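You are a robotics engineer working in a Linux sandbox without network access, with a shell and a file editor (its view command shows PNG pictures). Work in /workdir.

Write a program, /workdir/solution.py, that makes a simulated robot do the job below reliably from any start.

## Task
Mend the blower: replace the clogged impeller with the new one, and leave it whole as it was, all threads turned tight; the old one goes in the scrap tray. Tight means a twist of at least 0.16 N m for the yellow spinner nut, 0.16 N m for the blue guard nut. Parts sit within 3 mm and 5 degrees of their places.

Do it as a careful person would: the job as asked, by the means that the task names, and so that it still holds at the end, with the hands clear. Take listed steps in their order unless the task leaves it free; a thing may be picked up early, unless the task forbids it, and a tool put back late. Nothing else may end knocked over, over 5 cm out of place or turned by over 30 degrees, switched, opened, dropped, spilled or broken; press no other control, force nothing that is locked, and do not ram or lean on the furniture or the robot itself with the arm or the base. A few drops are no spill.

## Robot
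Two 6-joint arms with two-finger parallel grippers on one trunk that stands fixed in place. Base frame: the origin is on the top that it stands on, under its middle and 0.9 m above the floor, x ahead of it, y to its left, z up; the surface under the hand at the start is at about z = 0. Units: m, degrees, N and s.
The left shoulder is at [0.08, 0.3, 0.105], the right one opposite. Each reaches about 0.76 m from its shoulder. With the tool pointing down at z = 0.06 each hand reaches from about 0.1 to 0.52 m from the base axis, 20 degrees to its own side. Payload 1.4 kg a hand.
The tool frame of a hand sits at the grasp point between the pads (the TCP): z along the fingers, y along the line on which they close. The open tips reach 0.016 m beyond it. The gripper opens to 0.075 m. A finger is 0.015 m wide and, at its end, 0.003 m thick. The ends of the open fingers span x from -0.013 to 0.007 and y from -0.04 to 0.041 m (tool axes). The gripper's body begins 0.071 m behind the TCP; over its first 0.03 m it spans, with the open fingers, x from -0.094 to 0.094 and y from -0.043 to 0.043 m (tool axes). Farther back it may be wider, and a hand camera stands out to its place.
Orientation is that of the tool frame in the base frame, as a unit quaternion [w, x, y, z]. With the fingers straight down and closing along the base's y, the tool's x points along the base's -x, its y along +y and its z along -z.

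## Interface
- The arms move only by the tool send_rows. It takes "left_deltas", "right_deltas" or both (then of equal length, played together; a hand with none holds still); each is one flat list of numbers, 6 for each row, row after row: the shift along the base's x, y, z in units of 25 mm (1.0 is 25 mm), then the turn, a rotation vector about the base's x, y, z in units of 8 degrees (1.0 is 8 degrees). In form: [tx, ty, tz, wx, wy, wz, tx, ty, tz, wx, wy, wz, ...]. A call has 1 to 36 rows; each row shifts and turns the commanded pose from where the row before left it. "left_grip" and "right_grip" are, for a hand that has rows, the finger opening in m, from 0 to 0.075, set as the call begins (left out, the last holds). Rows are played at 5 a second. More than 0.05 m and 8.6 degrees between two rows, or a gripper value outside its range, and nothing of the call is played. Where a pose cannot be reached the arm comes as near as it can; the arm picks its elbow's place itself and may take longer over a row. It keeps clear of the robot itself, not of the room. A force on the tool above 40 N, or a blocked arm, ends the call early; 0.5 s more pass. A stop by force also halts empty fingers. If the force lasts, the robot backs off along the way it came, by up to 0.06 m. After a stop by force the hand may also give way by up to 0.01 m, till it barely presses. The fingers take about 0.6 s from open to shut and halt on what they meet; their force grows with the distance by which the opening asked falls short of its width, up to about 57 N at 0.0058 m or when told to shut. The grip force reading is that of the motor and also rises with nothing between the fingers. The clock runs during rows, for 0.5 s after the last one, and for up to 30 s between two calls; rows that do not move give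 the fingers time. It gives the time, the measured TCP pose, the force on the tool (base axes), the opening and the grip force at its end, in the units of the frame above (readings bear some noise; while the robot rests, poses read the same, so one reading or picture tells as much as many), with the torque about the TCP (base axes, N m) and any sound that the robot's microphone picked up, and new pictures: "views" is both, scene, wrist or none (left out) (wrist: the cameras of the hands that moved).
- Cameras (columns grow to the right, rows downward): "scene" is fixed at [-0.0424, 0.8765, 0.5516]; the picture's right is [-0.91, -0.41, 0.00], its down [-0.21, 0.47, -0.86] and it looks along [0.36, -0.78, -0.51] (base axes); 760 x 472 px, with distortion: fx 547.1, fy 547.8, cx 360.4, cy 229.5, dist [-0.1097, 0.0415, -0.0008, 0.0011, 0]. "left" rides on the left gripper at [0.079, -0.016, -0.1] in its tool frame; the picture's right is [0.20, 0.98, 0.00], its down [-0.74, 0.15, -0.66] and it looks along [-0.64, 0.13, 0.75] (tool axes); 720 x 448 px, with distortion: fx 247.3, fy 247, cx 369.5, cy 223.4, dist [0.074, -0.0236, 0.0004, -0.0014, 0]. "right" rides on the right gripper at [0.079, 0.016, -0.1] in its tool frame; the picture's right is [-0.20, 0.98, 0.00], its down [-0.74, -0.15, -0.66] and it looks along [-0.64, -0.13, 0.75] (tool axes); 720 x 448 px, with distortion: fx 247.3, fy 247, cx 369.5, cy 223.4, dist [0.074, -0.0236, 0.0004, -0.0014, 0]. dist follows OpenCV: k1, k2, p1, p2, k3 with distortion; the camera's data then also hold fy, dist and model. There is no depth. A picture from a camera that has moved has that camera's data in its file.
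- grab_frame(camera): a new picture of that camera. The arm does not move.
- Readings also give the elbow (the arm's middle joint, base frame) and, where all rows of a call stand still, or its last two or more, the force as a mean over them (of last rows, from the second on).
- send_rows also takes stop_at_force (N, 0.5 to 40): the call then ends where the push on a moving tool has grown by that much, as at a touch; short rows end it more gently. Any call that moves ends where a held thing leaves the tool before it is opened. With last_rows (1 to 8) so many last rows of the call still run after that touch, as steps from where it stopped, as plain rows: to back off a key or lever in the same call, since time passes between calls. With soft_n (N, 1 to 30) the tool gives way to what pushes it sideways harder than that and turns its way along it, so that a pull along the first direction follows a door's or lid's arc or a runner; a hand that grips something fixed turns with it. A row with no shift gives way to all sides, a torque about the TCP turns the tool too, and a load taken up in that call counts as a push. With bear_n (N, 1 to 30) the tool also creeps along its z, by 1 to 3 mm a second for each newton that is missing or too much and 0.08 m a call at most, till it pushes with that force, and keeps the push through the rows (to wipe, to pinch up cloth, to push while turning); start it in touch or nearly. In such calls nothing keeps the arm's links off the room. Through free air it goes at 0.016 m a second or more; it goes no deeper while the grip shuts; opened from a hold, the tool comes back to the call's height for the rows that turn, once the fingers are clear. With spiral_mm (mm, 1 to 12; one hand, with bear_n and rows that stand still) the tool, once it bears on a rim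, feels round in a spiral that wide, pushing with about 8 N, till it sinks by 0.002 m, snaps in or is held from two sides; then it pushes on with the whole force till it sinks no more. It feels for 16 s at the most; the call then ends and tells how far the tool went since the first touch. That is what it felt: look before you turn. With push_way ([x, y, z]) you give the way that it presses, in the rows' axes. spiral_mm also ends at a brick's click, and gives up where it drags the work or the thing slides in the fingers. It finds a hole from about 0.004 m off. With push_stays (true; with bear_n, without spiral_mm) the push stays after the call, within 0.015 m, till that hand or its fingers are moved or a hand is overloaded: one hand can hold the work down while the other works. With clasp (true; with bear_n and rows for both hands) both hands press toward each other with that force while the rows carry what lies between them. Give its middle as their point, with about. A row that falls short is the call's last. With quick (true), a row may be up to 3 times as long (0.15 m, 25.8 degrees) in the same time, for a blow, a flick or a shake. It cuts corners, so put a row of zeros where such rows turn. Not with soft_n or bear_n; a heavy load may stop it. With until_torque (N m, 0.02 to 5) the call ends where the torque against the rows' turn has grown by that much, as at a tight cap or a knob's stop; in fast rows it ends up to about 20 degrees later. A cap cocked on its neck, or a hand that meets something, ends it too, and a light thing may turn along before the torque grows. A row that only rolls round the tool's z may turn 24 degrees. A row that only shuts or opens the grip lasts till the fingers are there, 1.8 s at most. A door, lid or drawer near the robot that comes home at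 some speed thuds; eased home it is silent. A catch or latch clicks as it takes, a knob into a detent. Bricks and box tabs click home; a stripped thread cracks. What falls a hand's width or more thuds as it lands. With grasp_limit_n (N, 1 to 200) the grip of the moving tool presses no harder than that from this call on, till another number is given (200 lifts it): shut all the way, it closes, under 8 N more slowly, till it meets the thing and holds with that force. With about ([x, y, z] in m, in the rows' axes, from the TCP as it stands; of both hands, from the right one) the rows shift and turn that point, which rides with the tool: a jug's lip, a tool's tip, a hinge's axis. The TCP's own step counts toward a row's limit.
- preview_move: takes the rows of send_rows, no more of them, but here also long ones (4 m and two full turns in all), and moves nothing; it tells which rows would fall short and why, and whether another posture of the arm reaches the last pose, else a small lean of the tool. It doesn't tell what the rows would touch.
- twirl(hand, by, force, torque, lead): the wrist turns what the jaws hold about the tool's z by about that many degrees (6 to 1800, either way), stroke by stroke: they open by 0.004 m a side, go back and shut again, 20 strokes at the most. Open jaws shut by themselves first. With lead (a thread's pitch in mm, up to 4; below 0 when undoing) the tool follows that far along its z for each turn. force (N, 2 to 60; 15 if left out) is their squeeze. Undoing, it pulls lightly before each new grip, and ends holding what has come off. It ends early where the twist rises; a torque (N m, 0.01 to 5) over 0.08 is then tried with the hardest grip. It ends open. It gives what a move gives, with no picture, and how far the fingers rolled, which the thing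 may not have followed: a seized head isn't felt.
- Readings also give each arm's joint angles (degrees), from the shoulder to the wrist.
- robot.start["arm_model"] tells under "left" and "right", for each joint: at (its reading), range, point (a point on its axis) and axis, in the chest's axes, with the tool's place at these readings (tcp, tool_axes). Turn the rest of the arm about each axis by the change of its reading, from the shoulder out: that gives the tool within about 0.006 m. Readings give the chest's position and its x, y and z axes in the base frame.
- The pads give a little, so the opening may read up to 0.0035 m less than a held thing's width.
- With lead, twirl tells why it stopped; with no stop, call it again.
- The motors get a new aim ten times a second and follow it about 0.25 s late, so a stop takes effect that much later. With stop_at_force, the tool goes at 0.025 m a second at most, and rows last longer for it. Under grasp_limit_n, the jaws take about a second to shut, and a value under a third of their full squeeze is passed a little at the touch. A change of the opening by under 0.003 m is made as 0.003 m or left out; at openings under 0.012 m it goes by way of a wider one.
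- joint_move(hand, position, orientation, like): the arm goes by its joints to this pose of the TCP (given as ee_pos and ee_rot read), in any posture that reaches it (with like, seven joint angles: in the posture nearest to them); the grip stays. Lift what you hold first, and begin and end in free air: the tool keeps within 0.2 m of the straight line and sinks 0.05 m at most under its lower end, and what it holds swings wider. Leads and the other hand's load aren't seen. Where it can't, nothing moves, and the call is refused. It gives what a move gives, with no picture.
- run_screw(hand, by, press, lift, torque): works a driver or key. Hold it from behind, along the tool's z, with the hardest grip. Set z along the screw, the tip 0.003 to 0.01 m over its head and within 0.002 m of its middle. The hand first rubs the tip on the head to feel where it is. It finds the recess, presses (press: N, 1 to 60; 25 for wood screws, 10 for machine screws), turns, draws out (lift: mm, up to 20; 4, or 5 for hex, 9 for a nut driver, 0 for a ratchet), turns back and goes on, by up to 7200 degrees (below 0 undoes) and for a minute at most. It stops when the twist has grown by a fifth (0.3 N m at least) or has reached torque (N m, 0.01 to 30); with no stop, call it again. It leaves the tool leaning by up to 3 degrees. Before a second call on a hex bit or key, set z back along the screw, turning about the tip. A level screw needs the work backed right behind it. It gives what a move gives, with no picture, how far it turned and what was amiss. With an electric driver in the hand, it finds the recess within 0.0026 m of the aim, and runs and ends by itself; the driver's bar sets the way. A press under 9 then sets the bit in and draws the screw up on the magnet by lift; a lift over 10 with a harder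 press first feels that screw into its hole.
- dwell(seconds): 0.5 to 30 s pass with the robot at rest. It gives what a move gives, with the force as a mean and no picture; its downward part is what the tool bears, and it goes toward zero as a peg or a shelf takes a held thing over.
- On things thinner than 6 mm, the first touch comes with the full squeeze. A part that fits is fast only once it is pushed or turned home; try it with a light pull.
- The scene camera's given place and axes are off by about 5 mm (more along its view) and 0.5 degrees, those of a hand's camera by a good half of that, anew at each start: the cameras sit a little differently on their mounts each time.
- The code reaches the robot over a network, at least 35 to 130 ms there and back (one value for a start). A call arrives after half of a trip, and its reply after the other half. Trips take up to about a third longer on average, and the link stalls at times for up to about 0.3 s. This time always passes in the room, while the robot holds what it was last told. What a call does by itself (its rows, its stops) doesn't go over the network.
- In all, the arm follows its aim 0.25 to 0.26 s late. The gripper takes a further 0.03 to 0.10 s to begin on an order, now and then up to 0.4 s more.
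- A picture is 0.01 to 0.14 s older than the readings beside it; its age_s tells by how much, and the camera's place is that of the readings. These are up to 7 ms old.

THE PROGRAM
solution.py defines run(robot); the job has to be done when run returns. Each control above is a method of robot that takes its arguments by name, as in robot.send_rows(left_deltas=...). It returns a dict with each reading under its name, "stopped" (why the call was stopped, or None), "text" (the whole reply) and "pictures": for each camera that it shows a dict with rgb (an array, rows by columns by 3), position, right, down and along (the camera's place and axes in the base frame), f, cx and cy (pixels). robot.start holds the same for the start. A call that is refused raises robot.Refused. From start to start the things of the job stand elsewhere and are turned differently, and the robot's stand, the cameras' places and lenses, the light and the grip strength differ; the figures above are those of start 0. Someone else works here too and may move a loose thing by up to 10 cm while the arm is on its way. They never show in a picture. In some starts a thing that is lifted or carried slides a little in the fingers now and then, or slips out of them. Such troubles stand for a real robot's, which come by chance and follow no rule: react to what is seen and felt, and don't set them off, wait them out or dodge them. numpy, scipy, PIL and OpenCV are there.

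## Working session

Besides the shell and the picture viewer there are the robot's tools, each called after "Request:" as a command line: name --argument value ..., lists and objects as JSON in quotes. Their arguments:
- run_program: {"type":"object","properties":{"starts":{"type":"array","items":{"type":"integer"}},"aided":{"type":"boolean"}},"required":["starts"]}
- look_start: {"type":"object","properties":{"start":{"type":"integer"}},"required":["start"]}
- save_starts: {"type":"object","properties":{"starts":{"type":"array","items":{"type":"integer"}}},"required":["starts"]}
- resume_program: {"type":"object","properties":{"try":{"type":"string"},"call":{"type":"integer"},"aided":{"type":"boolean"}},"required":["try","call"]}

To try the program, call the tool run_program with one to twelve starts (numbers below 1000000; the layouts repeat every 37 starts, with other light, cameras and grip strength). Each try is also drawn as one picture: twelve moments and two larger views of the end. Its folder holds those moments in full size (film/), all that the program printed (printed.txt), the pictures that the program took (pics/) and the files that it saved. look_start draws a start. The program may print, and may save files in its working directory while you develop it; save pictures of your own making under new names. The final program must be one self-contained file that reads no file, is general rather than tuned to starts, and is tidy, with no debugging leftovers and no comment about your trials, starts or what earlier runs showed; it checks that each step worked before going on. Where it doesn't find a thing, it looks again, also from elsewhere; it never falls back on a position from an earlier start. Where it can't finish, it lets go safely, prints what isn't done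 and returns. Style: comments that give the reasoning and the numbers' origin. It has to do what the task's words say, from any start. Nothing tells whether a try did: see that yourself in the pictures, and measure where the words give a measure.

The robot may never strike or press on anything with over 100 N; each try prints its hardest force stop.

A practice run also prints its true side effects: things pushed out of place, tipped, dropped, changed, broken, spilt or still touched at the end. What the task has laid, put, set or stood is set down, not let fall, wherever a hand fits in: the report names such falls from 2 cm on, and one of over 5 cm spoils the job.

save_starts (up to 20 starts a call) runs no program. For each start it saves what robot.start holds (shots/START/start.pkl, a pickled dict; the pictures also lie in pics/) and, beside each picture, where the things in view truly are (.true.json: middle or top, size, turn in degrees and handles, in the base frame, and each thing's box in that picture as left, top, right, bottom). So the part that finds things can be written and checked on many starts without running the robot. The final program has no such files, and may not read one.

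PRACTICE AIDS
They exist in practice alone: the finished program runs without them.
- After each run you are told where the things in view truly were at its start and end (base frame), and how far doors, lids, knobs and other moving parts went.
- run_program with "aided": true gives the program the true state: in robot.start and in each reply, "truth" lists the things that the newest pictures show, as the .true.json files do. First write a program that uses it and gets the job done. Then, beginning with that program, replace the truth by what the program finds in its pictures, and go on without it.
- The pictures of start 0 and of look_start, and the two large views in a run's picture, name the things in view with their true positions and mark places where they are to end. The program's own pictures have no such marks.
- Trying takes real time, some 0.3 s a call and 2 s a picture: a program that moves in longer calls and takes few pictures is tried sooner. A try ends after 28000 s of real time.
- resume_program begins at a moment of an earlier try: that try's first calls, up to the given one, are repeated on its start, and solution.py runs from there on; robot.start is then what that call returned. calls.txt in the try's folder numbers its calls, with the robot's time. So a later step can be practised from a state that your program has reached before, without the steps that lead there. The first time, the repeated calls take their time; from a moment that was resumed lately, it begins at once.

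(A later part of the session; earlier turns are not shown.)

View /workdir/dev/m.jpg

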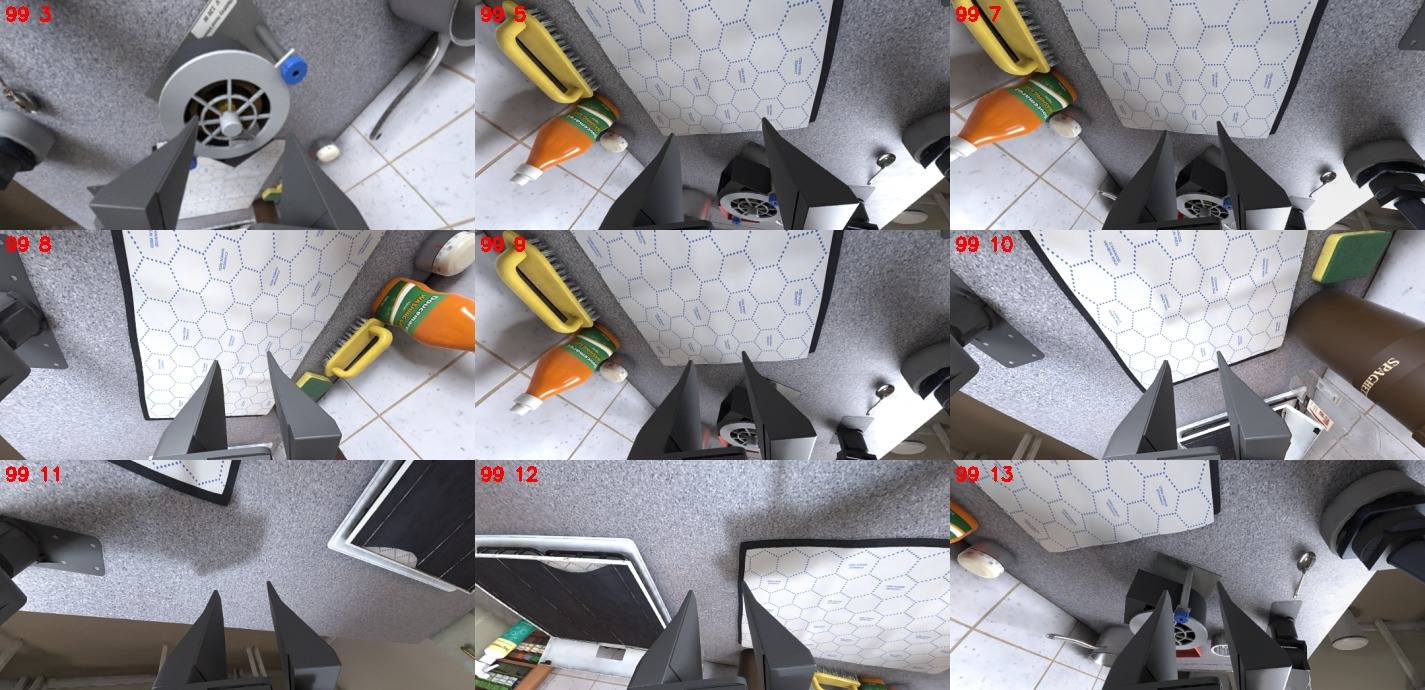

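```bash
cd /workdir/dev; cat p1_core.py
```

```text
"""Mends the blower: takes it apart, scraps the clogged impeller, fits the new one and screws all tight again.

The arms' readings are off by degrees, while a stud has to be met within about a millimetre. So the work is
done by sight: edge models of the parts are fitted in the hand camera's pictures, and a Kalman filter learns
from these fits both the arm's errors and where the blower stands. Heights are found by touch. The arm nearer
to the blower does it all, and sets the parts aside on counter that it has seen to be bare.

Each step checks its outcome. Whatever goes wrong raises a Setback; a part that fell is then looked for and
put upright, and the step is begun again.
"""
from contextlib import suppress

import cv2
import numpy as np
from scipy.spatial.distance import cdist
from scipy.spatial.transform import Rotation


# ---------------------------------------------------------------- frames (4 x 4; metres, degrees)

def rot(v):
    return cv2.Rodrigues(np.radians(np.array(v, float)))[0]


def rotvec(R):
    return np.degrees(Rotation.from_matrix(R).as_rotvec())


def frame(p=(0, 0, 0), R=np.eye(3)):
    T = np.eye(4)
    T[:3, :3], T[:3, 3] = R, p
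    return T


def inv(T):
    return frame(-T[:3, :3].T @ T[:3, 3], T[:3, :3].T)


def apply(T, P):
    return np.asarray(P) @ T[:3, :3].T + T[:3, 3]


def nudge(T, d):
    """T shifted by d[:3] and turned about its own origin by d[3:]."""
    return frame(T[:3, 3] + d[:3], rot(d[3:]) @ T[:3, :3])


def gap(T, T0):
    """The nudge that takes T0 to T."""
    return np.r_[T[:3, 3] - T0[:3, 3], rotvec(T[:3, :3] @ T0[:3, :3].T)]


def level(x, y, yaw=0., z=0.):
    return frame((x, y, z), rot((0, 0, yaw)))


def lifted(T, dz):
    return frame((0, 0, dz)) @ T


def heading(T):
    return np.degrees(np.arctan2(-T[0, 1], T[1, 1]))


def turned(T, yaw):
    """T turned about its own z until it has the heading `yaw`."""
    return T @ level(0, 0, yaw - heading(T))


def tilt(T):
    return np.degrees(np.arccos(np.clip(T[2, 2], -1, 1)))


def wrap(a, period=360.):
    return (a + period / 2) % period - period / 2


def same_way(T, yaw):
    """T, or T turned by half a turn, whichever heads more nearly along `yaw`."""
    return turned(T, yaw + wrap(heading(T) - yaw, 180))


def downward(p, yaw, lean=0.):
    """Fingers down at p. A lean about the closing line keeps the pads upright and adds reach."""
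    return frame(p, rot((0, 0, yaw)) @ rot((0, -lean, 0)) @ np.diag([-1., 1, -1]))


def norm(v):
    return float(np.linalg.norm(v))


def aside(p, q, eye):
    """How far p lies from the line of sight to q."""
    sight = q - eye[:3, 3]
    return norm(np.cross(p - q, sight)) / norm(sight)


# ---------------------------------------------------------------- pictures

class Picture:
    def __init__(self, data):
        self.rgb = data['rgb']
        axes = Rotation.from_matrix(np.array([data['right'], data['down'], data['along']]).T)
        self.T = frame(data['position'], axes.as_matrix())
        self.f = np.array([data['f'], data.get('fy', data['f'])])
        self.c = np.array([data['cx'], data['cy']])
        self.dist = np.array(data.get('dist', np.zeros(5)), float)
        self.smooth = cv2.GaussianBlur(self.rgb.astype(np.float32), (0, 0), .8)
        self.clear = np.ones(self.rgb.shape[:2], np.uint8)      # 0 where the own hand hides the view

    def project(self, P, T):
        """Pixels of points P for a camera at T; far outside the picture where they can't be seen."""
        X = (np.asarray(P) - T[:3, 3]) @ T[:3, :3]
        z = np.maximum(X[..., 2], 1e-3)
        x, y = X[..., 0] / z, X[..., 1] / z
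        r2 = np.minimum(x * x + y * y, 3.6 if self.dist[0] > 0 else 1.3)   # the lens model folds back beyond
        k1, k2, p1, p2, k3 = self.dist
        k = 1 + r2 * (k1 + r2 * (k2 + r2 * k3))
        return np.stack([x * k + 2 * p1 * x * y + p2 * (r2 + 2 * x * x),
                         y * k + p1 * (r2 + 2 * y * y) + 2 * p2 * x * y], -1) * self.f + self.c

    def rays(self, uv, T):
        K = np.array([[self.f[0], 0, self.c[0]], [0, self.f[1], self.c[1]], [0, 0, 1]])
        n = cv2.undistortPointsIter(np.array(uv, float).reshape(-1, 1, 2), K, self.dist, None, None, (3, 40, 1e-9))
        d = np.c_[n.reshape(-1, 2), np.ones(len(n))] @ T[:3, :3].T
        return d / np.linalg.norm(d, axis=1)[:, None]

    def on_plane(self, uv, T, z):
        d = self.rays(uv, T)
        return T[:3, 3] + d * ((z - T[2, 3]) / np.minimum(d[:, 2], -1e-3))[:, None]

    def hide(self, P, T, margin=3):
        """Marks as hidden what lies behind the convex body with the corners P."""
        hull = cv2.convexHull(np.clip(self.project(P, T), -3000, 3000).astype(np.int32))
        cv2.fillConvexPoly(self.clear, hull, 0)
        cv2.polylines(self.clear, [hull], True, 0, 2 * margin + 1)

    def shows(self, uv):
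        h, w = self.clear.shape
        inside = (uv > 3).all(-1) & (uv < [w - 4, h - 4]).all(-1)
        i = np.clip(uv, 0, [w - 1, h - 1]).astype(int)
        return inside & (self.clear[i[..., 1], i[..., 0]] > 0)


# ---------------------------------------------------------------- edge models and their fit
# A model is a table of points on edges: place (3), outward normal (3), direction (3), the height of
# the wall under the edge, and whether the part is known to be the brighter side (1) or not (0).

def path(P, wall=0., bright=0, out=None):
    """The middles of the legs of a line of points; outward is to its right unless given."""
    P = np.array(P, float)
    along = np.diff(P, axis=0)
    along /= np.linalg.norm(along, axis=1)[:, None]
    out = np.cross(along, (0, 0, 1)) if out is None else np.broadcast_to(out, along.shape)
    return np.c_[(P[1:] + P[:-1]) / 2, out, along, np.full(len(along), wall), np.full(len(along), bright)]


def edge(a, b, n, **kind):
    return path(np.linspace(a, b, n + 1), **kind)


def circle(r, z, n):
    a = np.linspace(0, 2 * np.pi, n + 1)
    return np.c_[r * np.cos(a), r * np.sin(a), np.full(n + 1, z)]


def ring(r, z, n, out=1, **kind):
    return path(circle(r / np.cos(np.pi / n), z, n)[::out], **kind)


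def placed(M, T):
    return np.c_[apply(T, M[:, :3]), M[:, 3:6] @ T[:3, :3].T, M[:, 6:9] @ T[:3, :3].T, M[:, 9:]]


def outline(pic, M, T):
    """Pixels and outward picture normals of a model, and which points make a clean step in the picture."""
    P = M[:, :3]
    u = pic.project(P, T)
    t = pic.project(P + M[:, 6:9] * 1e-4, T) - u
    n = np.c_[t[:, 1], -t[:, 0]] / (np.linalg.norm(t, axis=1)[:, None] + 1e-12)
    n *= np.sign(((pic.project(P + M[:, 3:6] * 1e-4, T) - u) * n).sum(1))[:, None]
    up = np.cross(M[:, 3:6], M[:, 6:9])
    wall = ((pic.project(P - M[:, 9:10] * up, T) - u) * n).sum(1)       # where it shows, it has the top's colour
    from_above = (((T[:3, 3] - P) * up).sum(1) > 0) | (M[:, 9] == 0) & (M[:, 10] == 0)
    return u, n, pic.shows(u) & (wall < 1) & from_above


def find_edges(pic, M, T, reach):
    """For each model point the likeliest step within `reach` pixels along its normal."""
    u, n, ok = outline(pic, M, T)
    s = np.arange(-reach - 4, reach + 4.01, .5)
    side = np.linspace(-2.5, 2.5, 5)[:, None, None, None] * np.c_[-n[:, 1], n[:, 0]][:, None]
    X = (u[:, None] + s[:, None] * n[:, None] + side).astype(np.float32)
    S = np.array([cv2.remap(pic.smooth, x[..., 0], x[..., 1], cv2.INTER_LINEAR, borderMode=cv2.BORDER_REPLICATE) for x in X])
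    profile = S.mean(0)
    step, s = profile[:, 6:-8] - profile[:, 8:-6], s[7:-7]
    # A true edge runs smoothly along itself; the speckles of the counter do not.
    rough = S.mean(3).std(0)
    rough = sum(rough[:, k:k + len(s)] for k in range(5, 10)) / 5
    g = np.where(M[:, 10:] != 0, step.mean(2) * M[:, 10:], np.linalg.norm(step, axis=2) / 1.7)
    q = g / (1 + rough)
    peak = (g[:, 1:-1] >= g[:, :-2]) & (g[:, 1:-1] > g[:, 2:])
    score = np.where(peak, np.tanh(q[:, 1:-1] / 8) * np.exp(-.5 * (s[1:-1] / reach) ** 2), 0)
    i, j = np.arange(len(M)), score.argmax(1) + 1
    a, b, c = g[i, j - 1], g[i, j], g[i, j + 1]
    offset = s[j] + .25 * (a - c) / np.minimum(a - 2 * b + c, -1e-6)
    found = ok & (score.max(1) > 0) & (q[i, j] > 1)
    return u + offset[:, None] * n, n, ok, found, np.tanh(q[i, j] / 4)


def support(pic, M, T):
    _, _, _, found, weight = find_edges(pic, M, T, 2)
    return weight[found].sum()


def coarse_turn(pic, M, T, reach):
    """The camera T turned so that the model, slid as a whole by up to `reach` pixels, meets most edges."""
    u, n, ok = outline(pic, M, T)
    if ok.sum() < 10:
        return T
    light = cv2.GaussianBlur(np.sqrt(pic.smooth.mean(2) + 10) * 2, (0, 0), 1.3)
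    gx, gy = [cv2.copyMakeBorder(cv2.Sobel(light, -1, *d) * pic.clear, *[reach] * 4, 0) for d in ((1, 0), (0, 1))]
    votes, size = 0, 2 * reach + 1
    for (x, y), (a, b), bright in zip(np.round(u[ok]).astype(int), n[ok], M[ok, 10]):
        g = np.clip(-gx[y:y + size, x:x + size] * a - gy[y:y + size, x:x + size] * b, -6, 6)
        votes = votes + (g * bright if bright else .5 * np.abs(g))
    shift = np.array(np.unravel_index(votes.argmax(), votes.shape)[::-1]) - reach
    seen, expected = pic.rays([u[ok].mean(0) + shift, u[ok].mean(0)], T)
    return nudge(T, np.r_[0, 0, 0, np.degrees(np.cross(seen, expected))])


def fit_view(pic, M, prior, cov, search=0, start=None):
    """Camera pose in the model's frame, its information matrix, and the share and count of edges met."""
    T = start if start is not None else coarse_turn(pic, M, prior, search) if search else prior
    weight, h = np.linalg.inv(cov), np.diag([1e-5] * 3 + [1e-2] * 3)
    for reach in (12, 8, 5, 3, 2, 2) if search > 25 else (6, 4, 3, 2, 2):
        e, n, visible, ok, w = find_edges(pic, M, T, reach)
        if ok.sum() < 8:
            return prior, np.zeros((6, 6)), 0., 0
        for _ in range(3):
            r, *moved = [((pic.project(M[ok, :3], nudge(T, d)) - e[ok]) * n[ok]).sum(1) for d in [np.zeros(6), *h]]
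            J = (np.array(moved) - r).T / np.diag(h)
            W = 2 * w[ok] / (1 + (3 * r / reach) ** 2) ** 2       # a good edge counts as 0.7 px
            H = J.T @ (J * W[:, None])
            T = nudge(T, -np.linalg.solve(H + weight, J.T @ (W * r) + weight @ gap(T, prior)))
    met = int((np.abs(r) < .8).sum())
    return T, H, met / visible.sum(), met


def spread(metres, degrees):
    return np.diag(np.r_[np.broadcast_to(metres, 3), np.broadcast_to(degrees, 3)] ** 2)


def jacobian(f, x, steps):
    T = f(x)
    return T, np.array([gap(f(x + d), T) / d.sum() for d in np.diag(steps)]).T


def fit_pose(pic, M, place, eye, metres, degrees, search=0):
    """The pose of a model that is thought to be at `place` before a camera at `eye`, and the share and count met."""
    T0, J = jacobian(lambda x: inv(nudge(place, x)) @ eye, np.zeros(6), [1e-5] * 3 + [.01] * 3)
    cov = J @ spread(metres, degrees) @ J.T + spread(.0001, .03)
    T, _, share, met = fit_view(pic, M, T0, cov, search)
    likely = gap(T, T0) @ np.linalg.solve(cov, gap(T, T0)) < 25
    return eye @ inv(T), share * likely, met * likely
```

```bash
cd /workdir/dev; cat p2_parts.py
```

```text
# ---------------------------------------------------------------- the parts (measured in pictures of them)
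# Each part's frame stands in the middle of its underside; the blower's has x along the two studs.

STUD = .098                         # from the shaft to each guard stud
RIM, STUD_TOP = .116, .128          # heights of the housing's rim and of the studs' tips
FLOOR, SHAFT_TOP = .049, .092       # heights of the impeller's seat and of the shaft's tip
HUB = .036                          # height of an impeller's hub
PITCH = .001                        # of all three threads, which are right-handed


def guard_model():
    parts = [ring(.087, .004, 120, wall=.004), ring(.060, .004, 96, -1, wall=.004, bright=1),
             ring(.036, .004, 32, -1, wall=.003, bright=1), ring(.039, .004, 32, wall=.003, bright=1),
             ring(.012, .024, 24, wall=.02)]
    for a, b in ((.017, .033), (.042, .057)):
        spoke = np.vstack([edge((a, -.0018, .004), (b, -.0018, .004), 4, wall=.003, bright=1),
                           edge((b, .0018, .004), (a, .0018, .004), 4, wall=.003, bright=1)])
        parts += [placed(spoke, level(0, 0, 45 * k)) for k in range(8)]
    ear = [(.088, -.012, .004), (.110, -.012, .004), (.110, .012, .004), (.088, .012, .004)]
    ear = np.vstack([edge(p, q, 6, wall=.004) for p, q in zip(ear, ear[1:])])
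    return np.vstack(parts + [ear, placed(ear, level(0, 0, 180))])


def housing_model():
    """A scroll of 20 straight pieces, the outlet's top plate and the two posts with their studs."""
    a, r = np.radians(np.linspace(100, 360, 21)), np.linspace(.0668, .086, 21)
    parts = []
    for inset, way in ((0, 1), (.0031, -1)):
        corners = np.c_[(r - inset) * np.cos(a), (r - inset) * np.sin(a), np.full(21, RIM)][::way]
        parts += [edge(p, q, 4, wall=.06, bright=way < 0) for p, q in zip(corners, corners[1:])]
    outlet = [(.086, 0, RIM), (.086, .0996, RIM), (-.0122, .0996, RIM), (-.0122, .068, RIM)]
    parts += [edge(p, q, n, wall=.06) for p, q, n in zip(outlet, outlet[1:], (20, 20, 6))]
    post = np.vstack([ring(.008, RIM - .0003, 14, wall=.06), ring(.0022, STUD_TOP, 6, wall=.012)])
    return np.vstack(parts + [placed(post, level(x, 0)) for x in (-STUD, STUD)])


GUARD, HOUSING = guard_model(), housing_model()
OUTLET = HOUSING[(HOUSING[:, 1] > .03) & (np.hypot(HOUSING[:, 0], HOUSING[:, 1]) > .094)]   # shows beside the guard
# A nut is a grooved wheel, 12 mm thick, on a brass collar of 4 mm; its edges as seen from above and from below.
FLIP = frame((0, 0, .016), rot((0, 180, 0)))
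BORE = ring(.0033, .016, 12, -1, bright=1)
COLLAR = np.vstack([ring(.0074, .016, 24, wall=.004), ring(.0074, .012, 24, wall=-.004), ring(.0029, .016, 12, -1, bright=1)])
NUT = np.vstack([ring(.0126, .016, 32, wall=.012), ring(.0126, .004, 32, wall=-.012), BORE,
                 placed(np.vstack([ring(.0126, .012, 32, wall=.012), ring(.0126, 0, 32, wall=-.012), COLLAR]), FLIP)])
IMPELLER = np.vstack([ring(.0518, .0518, 72, wall=.002), ring(.0428, .0518, 60, -1, wall=.002, bright=1),
                      ring(.0118, HUB, 24, wall=HUB, bright=1), ring(.004, HUB, 12, -1, bright=1)])
TRAY = np.vstack([placed(edge((.08, -.08, .03), (.08, .08, .03), 40), level(0, 0, 90 * k)) for k in range(4)])

# Corners of the right hand's open fingers in the tool frame: tip, knee and shoulder of the outer edge
# that faces the camera, then front tip, back tip and root of the pad.
FINGERS = np.array([[[8.4, -37.5, 14.2], [9.2, -41.8, -14.5], [10.1, -54.1, -46.8],
                     [6.9, -37.5, 17.8], [-7.4, -37.5, 17.4], [-47.3, -37.5, -35.4]],
                    [[9.8, 38.8, 14.0], [10.6, 43.9, -16.7], [11.4, 59.6, -56.0],
                     [7.1, 37.5, 13.8], [-8.1, 37.5, 10.9], [-41.5, 37.5, -53.3]]]) / 1000
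WIDE = .075


def fingers(side, width):
    closed = (WIDE - width) / 2 * np.array([[[0, 1, 0]], [[0, -1, 0]]])
    return (FINGERS + closed) * [1, 1 if side == 'right' else -1, 1]


def finger_model(side, width):
    parts = []
    for tip, knee, shoulder, front, back, root in fingers(side, width):
        out = np.array([0, np.sign(tip[1]), 0])
        parts += [edge(tip, knee, 10, out=out), edge(knee, shoulder, 16, out=out)[1:-2],
                  edge(front, back, 3, out=-out), edge(back, root, 24, out=-out)[:-3]]
    return np.vstack(parts)


def band(inner, outer, z):
    """A flat ring, cut into convex pieces."""
    return [np.vstack([circle(inner, z, 32)[k:k + 2], circle(outer, z, 32)[k:k + 2]]) for k in range(32)]


def drum(r, height):
    return np.vstack([circle(r, z, 12) for z in (0, height)])


def solids(M):
    """Convex bodies that cover a part; the guard's are such that the blower shows through its grille."""
    if M is not GUARD:
        return [np.vstack([M[:, :3], M[:, :3] * [1, 1, 0]])]
    flat = band(.06, .087, 0) + band(.036, .039, 0)
    for count, a, b, half in (8, 0, .06, .0018), (2, .08, .11, .012):       # spokes and ears
        bar = [(x, y, 0) for x in (a, b) for y in (-half, half)]
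        flat += [apply(level(0, 0, 360 * k / count), bar) for k in range(count)]
    return [np.vstack([P, P + (0, 0, .004)]) for P in flat] + [drum(.013, .024)]


def top_points(M):
    """Points of a thing that lie close enough together for no finger to pass between them."""
    return np.vstack([M[:, :3], circle(.0473, .0518, 100)]) if M is IMPELLER else M[:, :3]


def hide_hand(pic, side, width, lens):
    for tip, knee, shoulder, front, back, root in fingers(side, width):
        inner = [[v[0], front[1], v[2]] for v in (knee, shoulder)]
        pic.hide([tip, front, back, knee, inner[0], (back + root) / 2], lens)
        pic.hide([knee, shoulder, shoulder - [0, 0, .03], *inner, (back + root) / 2, root], lens)
    pic.clear[int(pic.project(np.array([.011, 0, -.06]), lens)[1]):] = 0       # the gripper's body


# ---------------------------------------------------------------- finding things in a picture

CELL = .003
GRID = np.stack(np.meshgrid(np.arange(-.18, .78, CELL), np.arange(-.9, .9, CELL)), -1)     # all within reach


def cell(p):
    return tuple(np.clip(np.round((p[:2] - GRID[0, 0]) / CELL), 0, np.array(GRID.shape[1::-1]) - 1).astype(int).tolist())


def from_above(pic, T, image, z):
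    """`image` laid out on GRID at the height z, and which cells are in sight and not too aslant."""
    u = pic.project(np.dstack([GRID, np.full(GRID.shape[:2], z)]), T).astype(np.float32)
    steep = np.linalg.norm(GRID - T[:2, 3], axis=2) < 2 * (T[2, 3] - z)
    return cv2.remap(image, u[..., 0], u[..., 1], cv2.INTER_LINEAR), pic.shows(u) & steep


def best_cells(scores, yaws, count):
    """(x, y, yaw, score) of the highest peaks that lie apart."""
    best, found = np.max(scores, 0), []
    for _ in range(count):
        i, j = np.unravel_index(best.argmax(), best.shape)
        found.append((*GRID[i, j], yaws[np.argmax([s[i, j] for s in scores])], best[i, j]))
        cv2.circle(best, (int(j), int(i)), 7, -1e6, -1)
    return found


def shape_matches(pic, T, M, z, yaws):
    """Places at which the picture's edges run the way the model's do, on the model's main level."""
    height = np.median(M[:, 2])
    M = M[np.abs(M[:, 2] - height) < .006]
    view, seen = from_above(pic, T, np.sqrt(cv2.GaussianBlur(pic.smooth, (0, 0), 1) + 10), z + height)
    gx, gy = cv2.Sobel(view, -1, 1, 0), cv2.Sobel(view, -1, 0, 1)
    a, b, power = [cv2.GaussianBlur(v.sum(2), (0, 0), .8) for v in (gx * gx - gy * gy, 2 * gx * gy, gx * gx + gy * gy)]
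    weight = (seen / (power + 3)).astype(np.float32)        # 3: about what the counter's speckles give
    half, scores = int(np.abs(M[:, :2]).max() * 1.5 / CELL), []
    for yaw in yaws:
        m = placed(M, level(0, 0, yaw))
        kernels = np.zeros((2, 2 * half + 1, 2 * half + 1), np.float32)
        j, i = (np.round(m[:, :2] / CELL).astype(int) + half).T
        np.add.at(kernels, (0, i, j), m[:, 3] ** 2 - m[:, 4] ** 2)
        np.add.at(kernels, (1, i, j), 2 * m[:, 3] * m[:, 4])
        scores.append((cv2.filter2D(a * weight, -1, kernels[0]) + cv2.filter2D(b * weight, -1, kernels[1])) / len(m))
    return [c[:3] for c in best_cells(scores, yaws, 3) if c[3] > .1]


def ears_show(pic, T):
    """How well the picture bears out a guard's ears, which have the shade of the rim beside them: -32 to 32, 0 if hidden."""
    pairs = [[(end * x, y, .004), (end * .082, y, .004)]
             for end in (-1, 1) for x in (.091, .095, .101, .106) for y in (-.009, -.006, .006, .009)]
    u = pic.project(pairs, T)
    x, y = np.round(u[pic.shows(u).all(1)]).astype(int).T
    ear, rim = pic.smooth[y, x].mean(2)
    return (1 - np.clip(np.abs(ear - rim) / 12, 0, 2)).sum()


def best_turn(pic, M, T, symmetry):
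    """The camera T taken round the model's axis to where most edges are met. A guard's spokes are met every 45 degrees."""
    return max((level(0, 0, a) @ T for a in np.arange(0, symmetry, 3)),
               key=lambda T: support(pic, M, T) + (M is GUARD) * ears_show(pic, T))


def tint(pic, colour):
    """How much of the colour each pixel has, from 0 to 1, after taking out the light's cast."""
    grey = np.median(pic.smooth[::4, ::4] / (pic.smooth[::4, ::4].mean(2, keepdims=True) + 1), (0, 1))
    r, g, b = np.moveaxis(pic.smooth / np.clip(grey, .85, 1.15).astype(np.float32), 2, 0)
    if colour == 'yellow':      # the nut gives 0.55, or 0.4 in the dark inside the brown impeller, which gives 0.25
        return np.clip(((np.minimum(g, 2 * r - g) - b) / (r + b + 6) - .26) / .12, 0, 1)
    excess = {'blue': b - r, 'brown': r - b, 'red': r - g - np.abs(g - b)}[colour]
    return np.clip((excess / (np.maximum(r, b) + 20) - .12) / .2, 0, 1)


def tray_match(pic, T):
    """(x, y, yaw, score) of the square that is most nearly filled with red while a band round it is not.

    What is out of sight counts neither way, so a tray that is partly hidden is still placed rightly.
    """
    view, seen = from_above(pic, T, tint(pic, 'red'), .025)
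    x, y = np.meshgrid(*[np.arange(-46, 47) * CELL] * 2)
    yaws, scores = np.arange(0, 90, 10), []
    for yaw in np.radians(yaws):
        size = np.maximum(np.abs(x * np.cos(yaw) + y * np.sin(yaw)), np.abs(y * np.cos(yaw) - x * np.sin(yaw)))
        inside, band = np.float32(size < .08), np.float32((size >= .08) & (size < .1))
        scores.append((cv2.filter2D((2 * view - 1) * seen, -1, inside) - cv2.filter2D(view * seen, -1, band)) / inside.sum())
    return best_cells(scores, yaws, 1)[0]


def nut_matches(pic, T, colour, z):
    """The middles of patches of the colour that would have the size of a nut at the height z."""
    mask = cv2.morphologyEx(np.uint8(tint(pic, colour) > .5), cv2.MORPH_OPEN, np.ones((3, 3)))
    found = []
    for contour in cv2.findContours(mask, cv2.RETR_EXTERNAL, cv2.CHAIN_APPROX_SIMPLE)[0]:
        patch = cv2.moments(cv2.convexHull(contour))
        if patch['m00'] > 60:
            p = pic.on_plane([patch['m10'] / patch['m00'], patch['m01'] / patch['m00']], T, z)[0]
            wheel = np.vstack([p + circle(.0126, dz, 16) for dz in (-.006, .006)])
            size = patch['m00'] / (cv2.contourArea(cv2.convexHull(np.float32(pic.project(wheel, T)))) + 1)
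            if .45 < size < 1.9:        # on its side it may look smaller or larger
                found.append((abs(size - 1), *p[:2]))
    return [(x, y, 0.) for _, x, y in sorted(found)[:4]]


def nut_likeness(pic, T, colour):
    """A function that tells, from 0 to 1, how well a nut in a given pose explains the picture, and how much of it shows.

    A nut is too small and plain for its edges to tell how it lies. Instead it is drawn: its outline should
    cover the patch of colour; wall, face, collar and bore should each be of one shade; and the collar,
    which alone tells head from foot, should look more like brass than what is round the nut.
    """
    patch, shades, in_view = tint(pic, colour), np.log(pic.smooth + 15), pic.clear > 0
    brass = tint(pic, 'brown') * (1 - patch)
    rims = np.array([circle(r, z, 20) for r, z in ((.0126, .004), (.0126, .016), (.0074, 0), (.0074, .004), (.003, 0), (.003, .016))])

    def likeness(place):
        u = pic.project(apply(place, rims), T)
        (x0, y0), (x1, y1) = np.clip([u.min((0, 1)) - 5, u.max((0, 1)) + 6], 0, patch.shape[::-1]).astype(int)
        clear = in_view[y0:y1, x0:x1]
        if clear.sum() < 100:
            return 0., 0.
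        drawn, up = np.zeros((y1 - y0, x1 - x0), np.uint8), apply(inv(place), T[:3, 3])[2]
        layers = [(u[2:4], 3, True), (u[:2], 1, True), (u[1], 2, up > .016), (u[5], 4, up > .016),
                  (u[0], 2, up < .004), (u[2:4], 3, up < .004), (u[4], 4, up < 0)]
        for corners, label, shows in layers:
            if shows:
                cv2.fillConvexPoly(drawn, cv2.convexHull(np.int32((corners.reshape(-1, 2) - (x0, y0)) * 16)), label, shift=4)
        label, (tinted, metal, shade) = drawn[clear], [image[y0:y1, x0:x1][clear] for image in (patch, brass, shades)]
        shown = (label > 0).sum() / ((drawn > 0).sum() + 1)
        if shown < .4:
            return 0., 0.
        wheel, plastic = (label == 1) | (label == 2), label < 3
        cover = tinted[wheel].sum() / (np.maximum(tinted, wheel)[plastic].sum() + 1)
        left = sum(shade[label == k].var(0).sum() * (label == k).sum() for k in np.unique(label[label > 0]))
        even = 1 - .7 * left / ((shade[label > 0].var(0).sum() + .03) * (label > 0).sum())     # 0.03: the picture's grain
        around = metal[label == 0].sum() / ((label == 0).sum() + 1)
        collar = (4 * metal[label == 3] - 1 - 3 * around).sum() / (label > 0).sum()
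        return cover * (even + .5 * collar), shown

    return likeness


def nut_lies(upright, T):
    """The ways in which a nut may lie where the camera T would see an upright one. At 38 degrees it rests on both rims."""
    floor, sight = upright[2, 3], apply(upright, (0, 0, .01)) - T[:3, 3]
    ways = [(0, .01, 360), (90, .013, 20), (180, .006, 360), (38, .0125, 45)] + [(145, .012, 45)] * bool(floor)
    for lean, height, step in ways:     # height: of the wheel's middle
        middle = T[:3, 3] + sight * (floor + height - T[2, 3]) / sight[2]
        for yaw in range(0, 360, step):
            yield frame(middle, rot((0, 0, yaw)) @ rot((0, lean, 0))) @ frame((0, 0, -.01))


def climb(score, place, normal=(0, 0, 1), sizes=(1, 1, .5, .5, .25)):
    """The best pose near `place`, found by ever smaller turns about the upright and shifts across `normal`; and its score."""
    best, steps = score(place), np.diag([0, 0, 0, 0, 0, 8.])[3:]
    steps[:2, :3] = .0015 * np.linalg.svd([normal])[2][1:]
    for size in sizes:
        for d in np.vstack([steps, -steps]) * size:
            value = score(nudge(place, d))
            if value > best:
                best, place = value, nudge(place, d)
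    return place, best


def depth(cells):
    """How far each cell of the grid lies inside the given ones."""
    return cv2.distanceTransform(np.uint8(cells), cv2.DIST_L2, 5) * CELL


def bare_counter(pic, T):
    """Cells seen to be bare, and cells seen at all. The counter is evenly speckled; things are smooth or edged."""
    light = np.log(pic.rgb.astype(np.float32).mean(2) + 15)
    grain = np.abs(cv2.GaussianBlur(light, (0, 0), .9) - cv2.GaussianBlur(light, (0, 0), 2.2))
    grain = cv2.medianBlur(np.clip(grain * 4000, 0, 255).astype(np.uint8), 11)
    view, seen = from_above(pic, T, np.float32((grain > 30) & (grain < 200)), 0.)
    return seen & (cv2.GaussianBlur(view, (0, 0), 1.5) > .7), seen
```

```bash
cd /workdir/dev; cat off.py; cat nog.py | head -30; cat p3_arm.py
```

```text
# offline replay helpers: job state at a logged call
from ana import *
class R0: Refused=KeyError
def unpack(r):
    r=dict(r); r['pictures']={k:{**v,'rgb':cv2.imdecode(v['rgb'],1) if v['rgb'].ndim!=3 else v['rgb']} for k,v in r.get('pictures',{}).items()}; return r
def jobat(L,i,run=None,step=None):
    r=R0(); r.start=unpack(L[0])
    if step is None: job=Job(r)
    else:
        import zlib
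        class U(pickle.Unpickler):
            def persistent_load(s,n): return globals()[n]
        job=U(io.BytesIO(zlib.decompress(pickle.load(open(f'/workdir/runs/{run}/state_{step:02d}.bin','rb'))[2]))).load()
    setcall(job,L,i); return job
def setcall(job,L,i):
    d=L[i]['dbg']; a=job.arm=job.arms[d['side']=='right']; a.errors=d['errors'].copy(); job.survey.x[job.survey.own[a.side]]=a.errors
    a.mount=d['mount']; a.note(unpack(L[i]))
from off import *
import zlib,re
def state(run,name):
    class U(pickle.Unpickler):
        def persistent_load(s,n): return globals()[n]
    return U(io.BytesIO(zlib.decompress(pickle.load(open(f'/workdir/runs/{run}/{name}','rb'))[2]))).load()
if __name__=='__main__':
  for run,c in (a.split(':') for a in sys.argv[1:]):
    j=state(run,f'state_c{c}.bin'); arm=j.arm
    nut=[p for p in j.parts if p.astray][0]; print(run,c,nut.name,nut.place[:3,3]*1000,'nut_lean',j.nut_lean(nut))
    for lean in (j.nut_lean(nut),0,10,20):
        hold=grasp(nut,lean); ahead=arm.chain.bearing(nut.place[:3,3])-heading(hold); row=[]
        for t in (0,20,-20,40,-40,60,-60,80,-80,100,-100):
            T=turned(nut.place,ahead+t)@hold; P=apply(T,HAND)
            row.append('%s%s%d'%('.' if arm.solve(T,4.) is not None else 'X','.' if arm.solve(lifted(T,.02)) is not None else 'X',j.room(P,None)*1000))
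        print('  ',lean,' '.join(row))


# ---------------------------------------------------------------- the arms

GRIP = frame((0, 0, .008))      # the middle of the pads' ends, in the tool frame; all poses here are of this point
JOINTS = [0, 1, 3, 4, 5, 6]     # the third of the seven listed joints is a dummy
TRAVEL = .20                    # with the grip at this height, what it holds clears the blower by 0.03 m


class Setback(Exception):
    """A step went wrong in a way that a fresh start at it may mend."""


class Chain:
    """The arm as its motors believe it to be."""

    def __init__(self, model, chest):
        self.home, self.limits = np.array(model['at'])[JOINTS], np.array(model['range'])[JOINTS]
        self.points = np.array(model['point'])[JOINTS] + chest
        self.axes = np.array(model['axis'])[JOINTS]
        self.axes /= np.linalg.norm(self.axes, axis=1)[:, None]
        self.tool = frame(np.add(model['tcp'], chest), Rotation.from_matrix(np.array(model['tool_axes']).T).as_matrix())

    def fk(self, q, with_jacobian=False):
        R, t, P, A = np.eye(3), np.zeros(3), [], []
        for point, axis, angle in zip(self.points, self.axes, q - self.home):
            P.append(R @ point + t)
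            A.append(R @ axis)
            R = R @ rot(axis * angle)
            t = P[-1] - R @ point
        T = frame(t, R) @ self.tool
        return (T, np.vstack([np.cross(A, T[:3, 3] - P).T, np.transpose(A)])) if with_jacobian else T

    def bearing(self, p):
        return np.degrees(np.arctan2(p[1] - self.points[0, 1], p[0] - self.points[0, 0]))

    def ik(self, T, q=None):
        if q is None:       # elbow up, hand down
            az = self.bearing(T[:3, 3])
            q = np.array([az * self.axes[0, 2], 15, 90, 75, 90, wrap(heading(T) - az) * self.axes[5, 2]])
        for _ in range(25):
            now, J = self.fk(q, True)
            e = gap(T, now)
            e[3:] = np.radians(e[3:])
            if np.abs(e).max() < 2e-5:
                return q
            dq = np.degrees(np.linalg.solve(J.T @ J + 1e-6 * np.eye(6), J.T @ e))
            q = q + dq * min(1, 20 / np.abs(dq).max())
        return None


class Arm:
    """One arm, moved in true coordinates.

    The readings come from the motors, whose zeros are off by degrees. `errors` holds the six joint
    offsets, a shift of the whole arm and the camera's slip on its mount; Survey learns them.
    """
    PRIOR = np.array([.8, .8, 1.8, 3.5, 1.5, 1.7] + [.0035] * 3 + [.0025] * 3 + [.3] * 3)

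    def __init__(self, robot, side):
        self.robot, self.side = robot, side
        self.chain = Chain(robot.start['arm_model'][side], np.array(robot.start['chest position']))
        self.foot = self.chain.points[0, :2]
        self.errors = np.zeros(15)
        self.bias = np.zeros(6)         # what the command needs beyond the aim to overcome sag and friction
        self.load = self.span = None    # the part in the fingers, and their opening round it
        self.gripped = self.held = None     # its frame in that of the grip: as it was taken, and as last seen
        self.mount = None
        self.note(robot.start)
        self.mount = inv(self.tcp) @ Picture(robot.start['pictures'][side]).T
        self.note(robot.start)
        self.sent, self.aim = self.tcp, self.q

    def note(self, reply):
        r = {k[len(self.side) + 1:]: v for k, v in reply.items() if k.startswith(self.side + '_')}
        self.reply, self.picture = reply, None
        self.tcp = frame(r['ee_pos'], Rotation.from_quat(np.roll(r['ee_rot'], -1)).as_matrix())
        self.width = r['gripper_width']
        self.force, self.moment = np.array(r.get('mean force', r['wrist_force'])), np.array(r['moment'])
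        if self.mount is not None and self.side in reply.get('pictures', {}):
            self.picture = Picture(reply['pictures'][self.side])
            self.tcp = self.picture.T @ inv(self.mount)     # the camera's axes come with more digits
        coarse = np.array(r['joint angles'])[JOINTS]
        fine = self.chain.ik(self.tcp, coarse)
        self.q = coarse if fine is None else fine

    def shift(self, errors):
        # The offsets leave the hand's place nearly right in the starting posture and grow from there.
        return errors[6:9] + self.chain.tool[:3, 3] - self.chain.fk(self.chain.home + errors[:6])[:3, 3]

    def true_tool(self, q, errors):
        return frame(self.shift(errors)) @ self.chain.fk(q + errors[:6])

    def lens(self, errors=None):
        """The camera in the tool frame."""
        return nudge(self.mount, (self.errors if errors is None else errors)[9:])

    def camera(self, errors=None):
        errors = self.errors if errors is None else errors
        return self.true_tool(self.q, errors) @ self.lens(errors)

    def pose(self, q=None):
        return self.true_tool(self.q if q is None else q, self.errors) @ GRIP

    def tips(self, opening):
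        """Points on the fingers, in the grip's frame."""
        return apply(inv(GRIP), finger_model(self.side, opening)[:, :3])

    def angles(self, T, near=None):
        """Motor angles that would put the grip truly at T, and how far each is from its limits."""
        offsets = self.errors[:6]
        q = self.chain.ik(frame(-self.shift(self.errors)) @ T @ inv(GRIP), None if near is None else near + offsets)
        if q is None:
            return None, None
        both = np.array([q - offsets, q])       # the limits bind the reading, the hard stops the true joint
        return q - offsets, np.minimum(both - self.chain.limits[:, 0], self.chain.limits[:, 1] - both).min(0)

    def solve(self, T, margin=3., near=None):
        """Motor angles for T, or None. A nearly straight elbow is weak and inexact."""
        q, room = self.angles(T, near)
        return q if q is not None and room.min() > margin and q[2] > 35 else None

    def eased(self, T, margin=4.):
        """T tipped outward, or rolled back, by as little as brings it within reach: the wrist bends by 88 degrees at most."""
        for _ in range(50):
            if self.solve(T, margin) is not None:
                return T
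            q, room = self.angles(T)
            if q is not None and room[5] <= margin:
                T = min((T @ level(0, 0, a) for a in (-2.5, 2.5)), key=lambda T: abs(self.angles(T, q)[0][5]))
            else:
                az = np.radians(self.chain.bearing(T[:3, 3]) if q is None else q[0] * self.chain.axes[0, 2])
                T = nudge(T, [0, 0, 0, 2.5 * np.sin(az), -2.5 * np.cos(az), 0])
        raise Setback('a place is out of reach')

    def facing(self, p, turn=0., lean=0.):
        """A downward pose at p, turned by `turn` from the arm's own plane."""
        return self.eased(downward(p, self.chain.bearing(p) + turn, lean))

    def over(self, place):
        """The point at travel height that is nearest to `place` and easy to reach."""
        out = place[:2, 3] - self.foot
        return np.r_[self.foot + out * np.clip(norm(out), .2, .42) / norm(out), TRAVEL]

    def send(self, angles, grip=None, wait=0, still=0, look=False, **options):
        """Plays one row for each set of motor angles, with `wait` rows at rest before and `still` after."""
        rows = [np.zeros(6)] * wait
        for q in angles:
            T = self.chain.fk(np.clip(q + self.bias, *(self.chain.limits + [.7, -.7]).T))
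            rows.append(gap(T, self.sent) / ([.025] * 3 + [8.] * 3))
            self.sent, self.aim = T, q
        rows += [np.zeros(6)] * still
        for start in range(0, len(rows), 36):
            args = {self.side + '_deltas': np.ravel(rows[start:start + 36]).tolist(), **options}
            if grip is not None:
                args[self.side + '_grip'] = float(grip)
            if look and start + 36 >= len(rows):
                args['views'] = 'wrist'
            self.note(self.robot.send_rows(**args))
            cut = bool(self.reply['stopped']) or 'out of reach' in self.reply['text']
            if cut:     # the robot goes on from where the hand now is
                self.sent, self.aim = self.tcp, self.q - self.bias
            if self.load:
                self.check_load()
            if cut:
                return False
        return True

    def check_load(self):
        part = self.load
        part.yaw = heading(self.pose() @ self.held)
        if self.width < self.span - .008:
            self.load = None
            part.lose()
            raise Setback(f'the {part.name} left the fingers')

    def steps(self, way, step, turn):
        """Angles along way(0..1), eased at both ends, in rows of at most `step` m and `turn` degrees."""
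        n = 1
        while True:
            t = np.arange(1, n + 1) / n
            qs = [way(s) for s in t - .5 * np.sin(2 * np.pi * t) / (2 * np.pi)]
            if any(q is None for q in qs):
                raise Setback('a pose on the way is out of reach')
            Ts = [self.sent] + [self.chain.fk(q + self.bias) for q in qs]
            d = np.array([gap(b, a) for a, b in zip(Ts, Ts[1:])])
            size = np.c_[np.linalg.norm(d[:, :3], axis=1) / step, np.linalg.norm(d[:, 3:], axis=1) / turn]
            if size.max() <= 1:
                return qs
            if n > 150:
                raise Setback('the way has a jump')
            n = max(n + 1, int(n * min(size.max(), 4)))

    def catch_up(self):
        """Takes what was last commanded as the aim, so that a way can begin there without a jump."""
        q = self.chain.ik(self.sent, self.aim + self.bias)
        self.aim = self.aim if q is None else q - self.bias

    def line(self, T, step=.03, turn=7.5, **options):
        self.catch_up()
        T0 = self.pose(self.aim)
        d = gap(T, T0)
        return self.send(self.steps(lambda s: self.solve(nudge(T0, d * s), -3., self.aim), step, turn), **options)

    def swing(self, T, step=.045, turn=8., **options):
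        """Goes to T evenly in every joint."""
        self.bias = np.zeros(6)
        self.catch_up()
        q0, q1 = self.aim, self.solve(T, 0.)
        if q1 is None:
            raise Setback('a pose is out of reach')
        return self.send(self.steps(lambda s: q0 + (q1 - q0) * s, step, turn), **options)

    def raised(self, T):
        return self.eased(lifted(T, max(0., TRAVEL - T[2, 3])))

    def travel(self, T, grip=None, **options):
        """Goes to T over the top of things."""
        here = self.pose()
        legs = [(self.line, T)]
        if norm(T[:2, 3] - here[:2, 3]) > .02 or abs(wrap(heading(T) - heading(here))) > 20:
            legs = [(self.line, self.raised(here))] * bool(here[2, 3] < TRAVEL - .015)
            legs += [(self.swing, self.raised(T)), (self.line, T)] if T[2, 3] < TRAVEL - .03 else [(self.swing, T)]
        if T[2, 3] < .1:
            options['stop_at_force'] = 20       # down here the hand may meet things that are no part of the job
        for move, goal in legs:
            if not move(goal, step=.04, **(dict(options, grip=grip) if goal is T else {})):
                raise Setback('the way was blocked')

    def miss(self):
        d = gap(self.pose(self.aim), self.pose())
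        return norm(d[:3]), norm(d[3:])

    def settle(self, within=.001, tries=3, **options):
        """In free air: adds what the soft joints fall short by to the command until the hand is there.

        The hand comes to rest with a scatter of about 0.7 mm, so a small miss is made up only in part.
        """
        for _ in range(tries):
            metres, degrees = self.miss()
            if metres < within and degrees < 700 * within:
                break
            self.bias = np.clip(self.bias + (.9 if metres > .002 else .6) * (self.aim - self.q), -2.5, 2.5)
            self.send([self.aim], **options)

    def look(self, past_load=True):
        """The picture from where the hand is, with the hand and, if so wished, what it holds blanked out."""
        if self.picture is None:
            self.send([], still=1, look=True)
        self.picture.clear[:] = 1
        hide_hand(self.picture, self.side, self.width, self.lens())
        for body in solids(self.load.model) if self.load and past_load else []:
            self.picture.hide(apply(GRIP @ self.held, body), self.lens())
        return self.picture


class Survey:
    """Kalman filter over both arms' errors and the places (x, y, yaw, z) of the blower and of one loose part."""
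    BLOWER, LOOSE = np.arange(30, 34), np.arange(34, 38)
    PLAY = spread(.0005, .15)       # play in the joints, which differs from picture to picture
    STEPS = np.array([.01] * 6 + [1e-5] * 6 + [.01] * 3 + [1e-5, 1e-5, .01, 1e-5])

    def __init__(self, arms):
        self.x = np.zeros(38)
        self.P = np.diag(np.r_[Arm.PRIOR, Arm.PRIOR, np.zeros(8)] ** 2)
        self.own = {arm.side: np.arange(15) + 15 * i for i, arm in enumerate(arms)}
        self.arms = arms

    def expect(self, slot, place, metres, degrees, height=0.):
        self.x[slot] = *place[:2, 3], heading(place), place[2, 3]
        self.P[slot, :] = self.P[:, slot] = 0
        self.loosen(slot, metres, degrees, height)

    def loosen(self, slot, metres, degrees, height=0.):
        self.P[slot, slot] += np.square([metres, metres, degrees, height])

    def where(self, slot):
        return level(*self.x[slot])

    def predict(self, arm, slot):
        """The view as a function of the state, the part of the state that it needs, and its value and spread."""
        i = np.r_[self.own[arm.side], slot]

        def view(x):
            return inv(level(*x[15:])) @ arm.camera(x[:15])

        T, J = jacobian(view, self.x[i], self.STEPS)
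        return view, i, T, J @ self.P[np.ix_(i, i)] @ J.T + self.PLAY

    def absorb(self, view, i, T, H, noise):
        """Takes in that a picture showed view(x[i]) to be T, with the information H."""
        x0, P = self.x[i], self.P[np.ix_(i, i)]
        x = x0
        for _ in range(3):
            Tx, J = jacobian(view, x, self.STEPS[:len(i)])
            W = np.linalg.inv(J @ P @ J.T + noise)
            step = self.P[:, i] @ J.T @ W @ (gap(T, Tx) + J @ (x - x0))
            x = x0 + step[i]
        C = self.P[:, i] @ J.T
        P = self.P - C @ (W - W @ np.linalg.solve(W + H, W)) @ C.T
        self.P = (P + P.T) / 2      # round-off in its symmetry would grow with every update
        self.x = self.x + step
        for arm in self.arms:
            arm.errors = self.x[self.own[arm.side]]

    def observe(self, arm, model, slot, search=0, start=None):
        """Fits the model in the arm's picture; returns the camera's pose in the model's frame, or None."""
        pic, joints = arm.look(), self.own[arm.side][:6]
        self.P[joints, joints] += .03 ** 2      # sag makes the offsets drift with the posture
        view, i, T0, S = self.predict(arm, slot)
        T, H, share, met = fit_view(pic, model, T0, S, search, start)
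        d = gap(T, T0)
        if share < .5 or met < min(30, len(model) / 8) or d @ np.linalg.solve(S, d) > 60:
            return None
        self.absorb(view, i, T, H, self.PLAY)
        return T

    def observe_fingers(self, arm):
        """The camera sits up to 5 mm off its given place; the fingers in its picture tell where."""
        pic, i, noise = arm.look(), self.own[arm.side], spread(.0005, .1)
        pic.clear[:] = 1
        T0, J = jacobian(arm.lens, self.x[i], self.STEPS[:15])
        T, H, share, _ = fit_view(pic, finger_model(arm.side, arm.width), T0, J @ self.P[np.ix_(i, i)] @ J.T + noise, 20)
        if share > .72:
            self.absorb(arm.lens, i, T, H, noise)
        return share > .72
```

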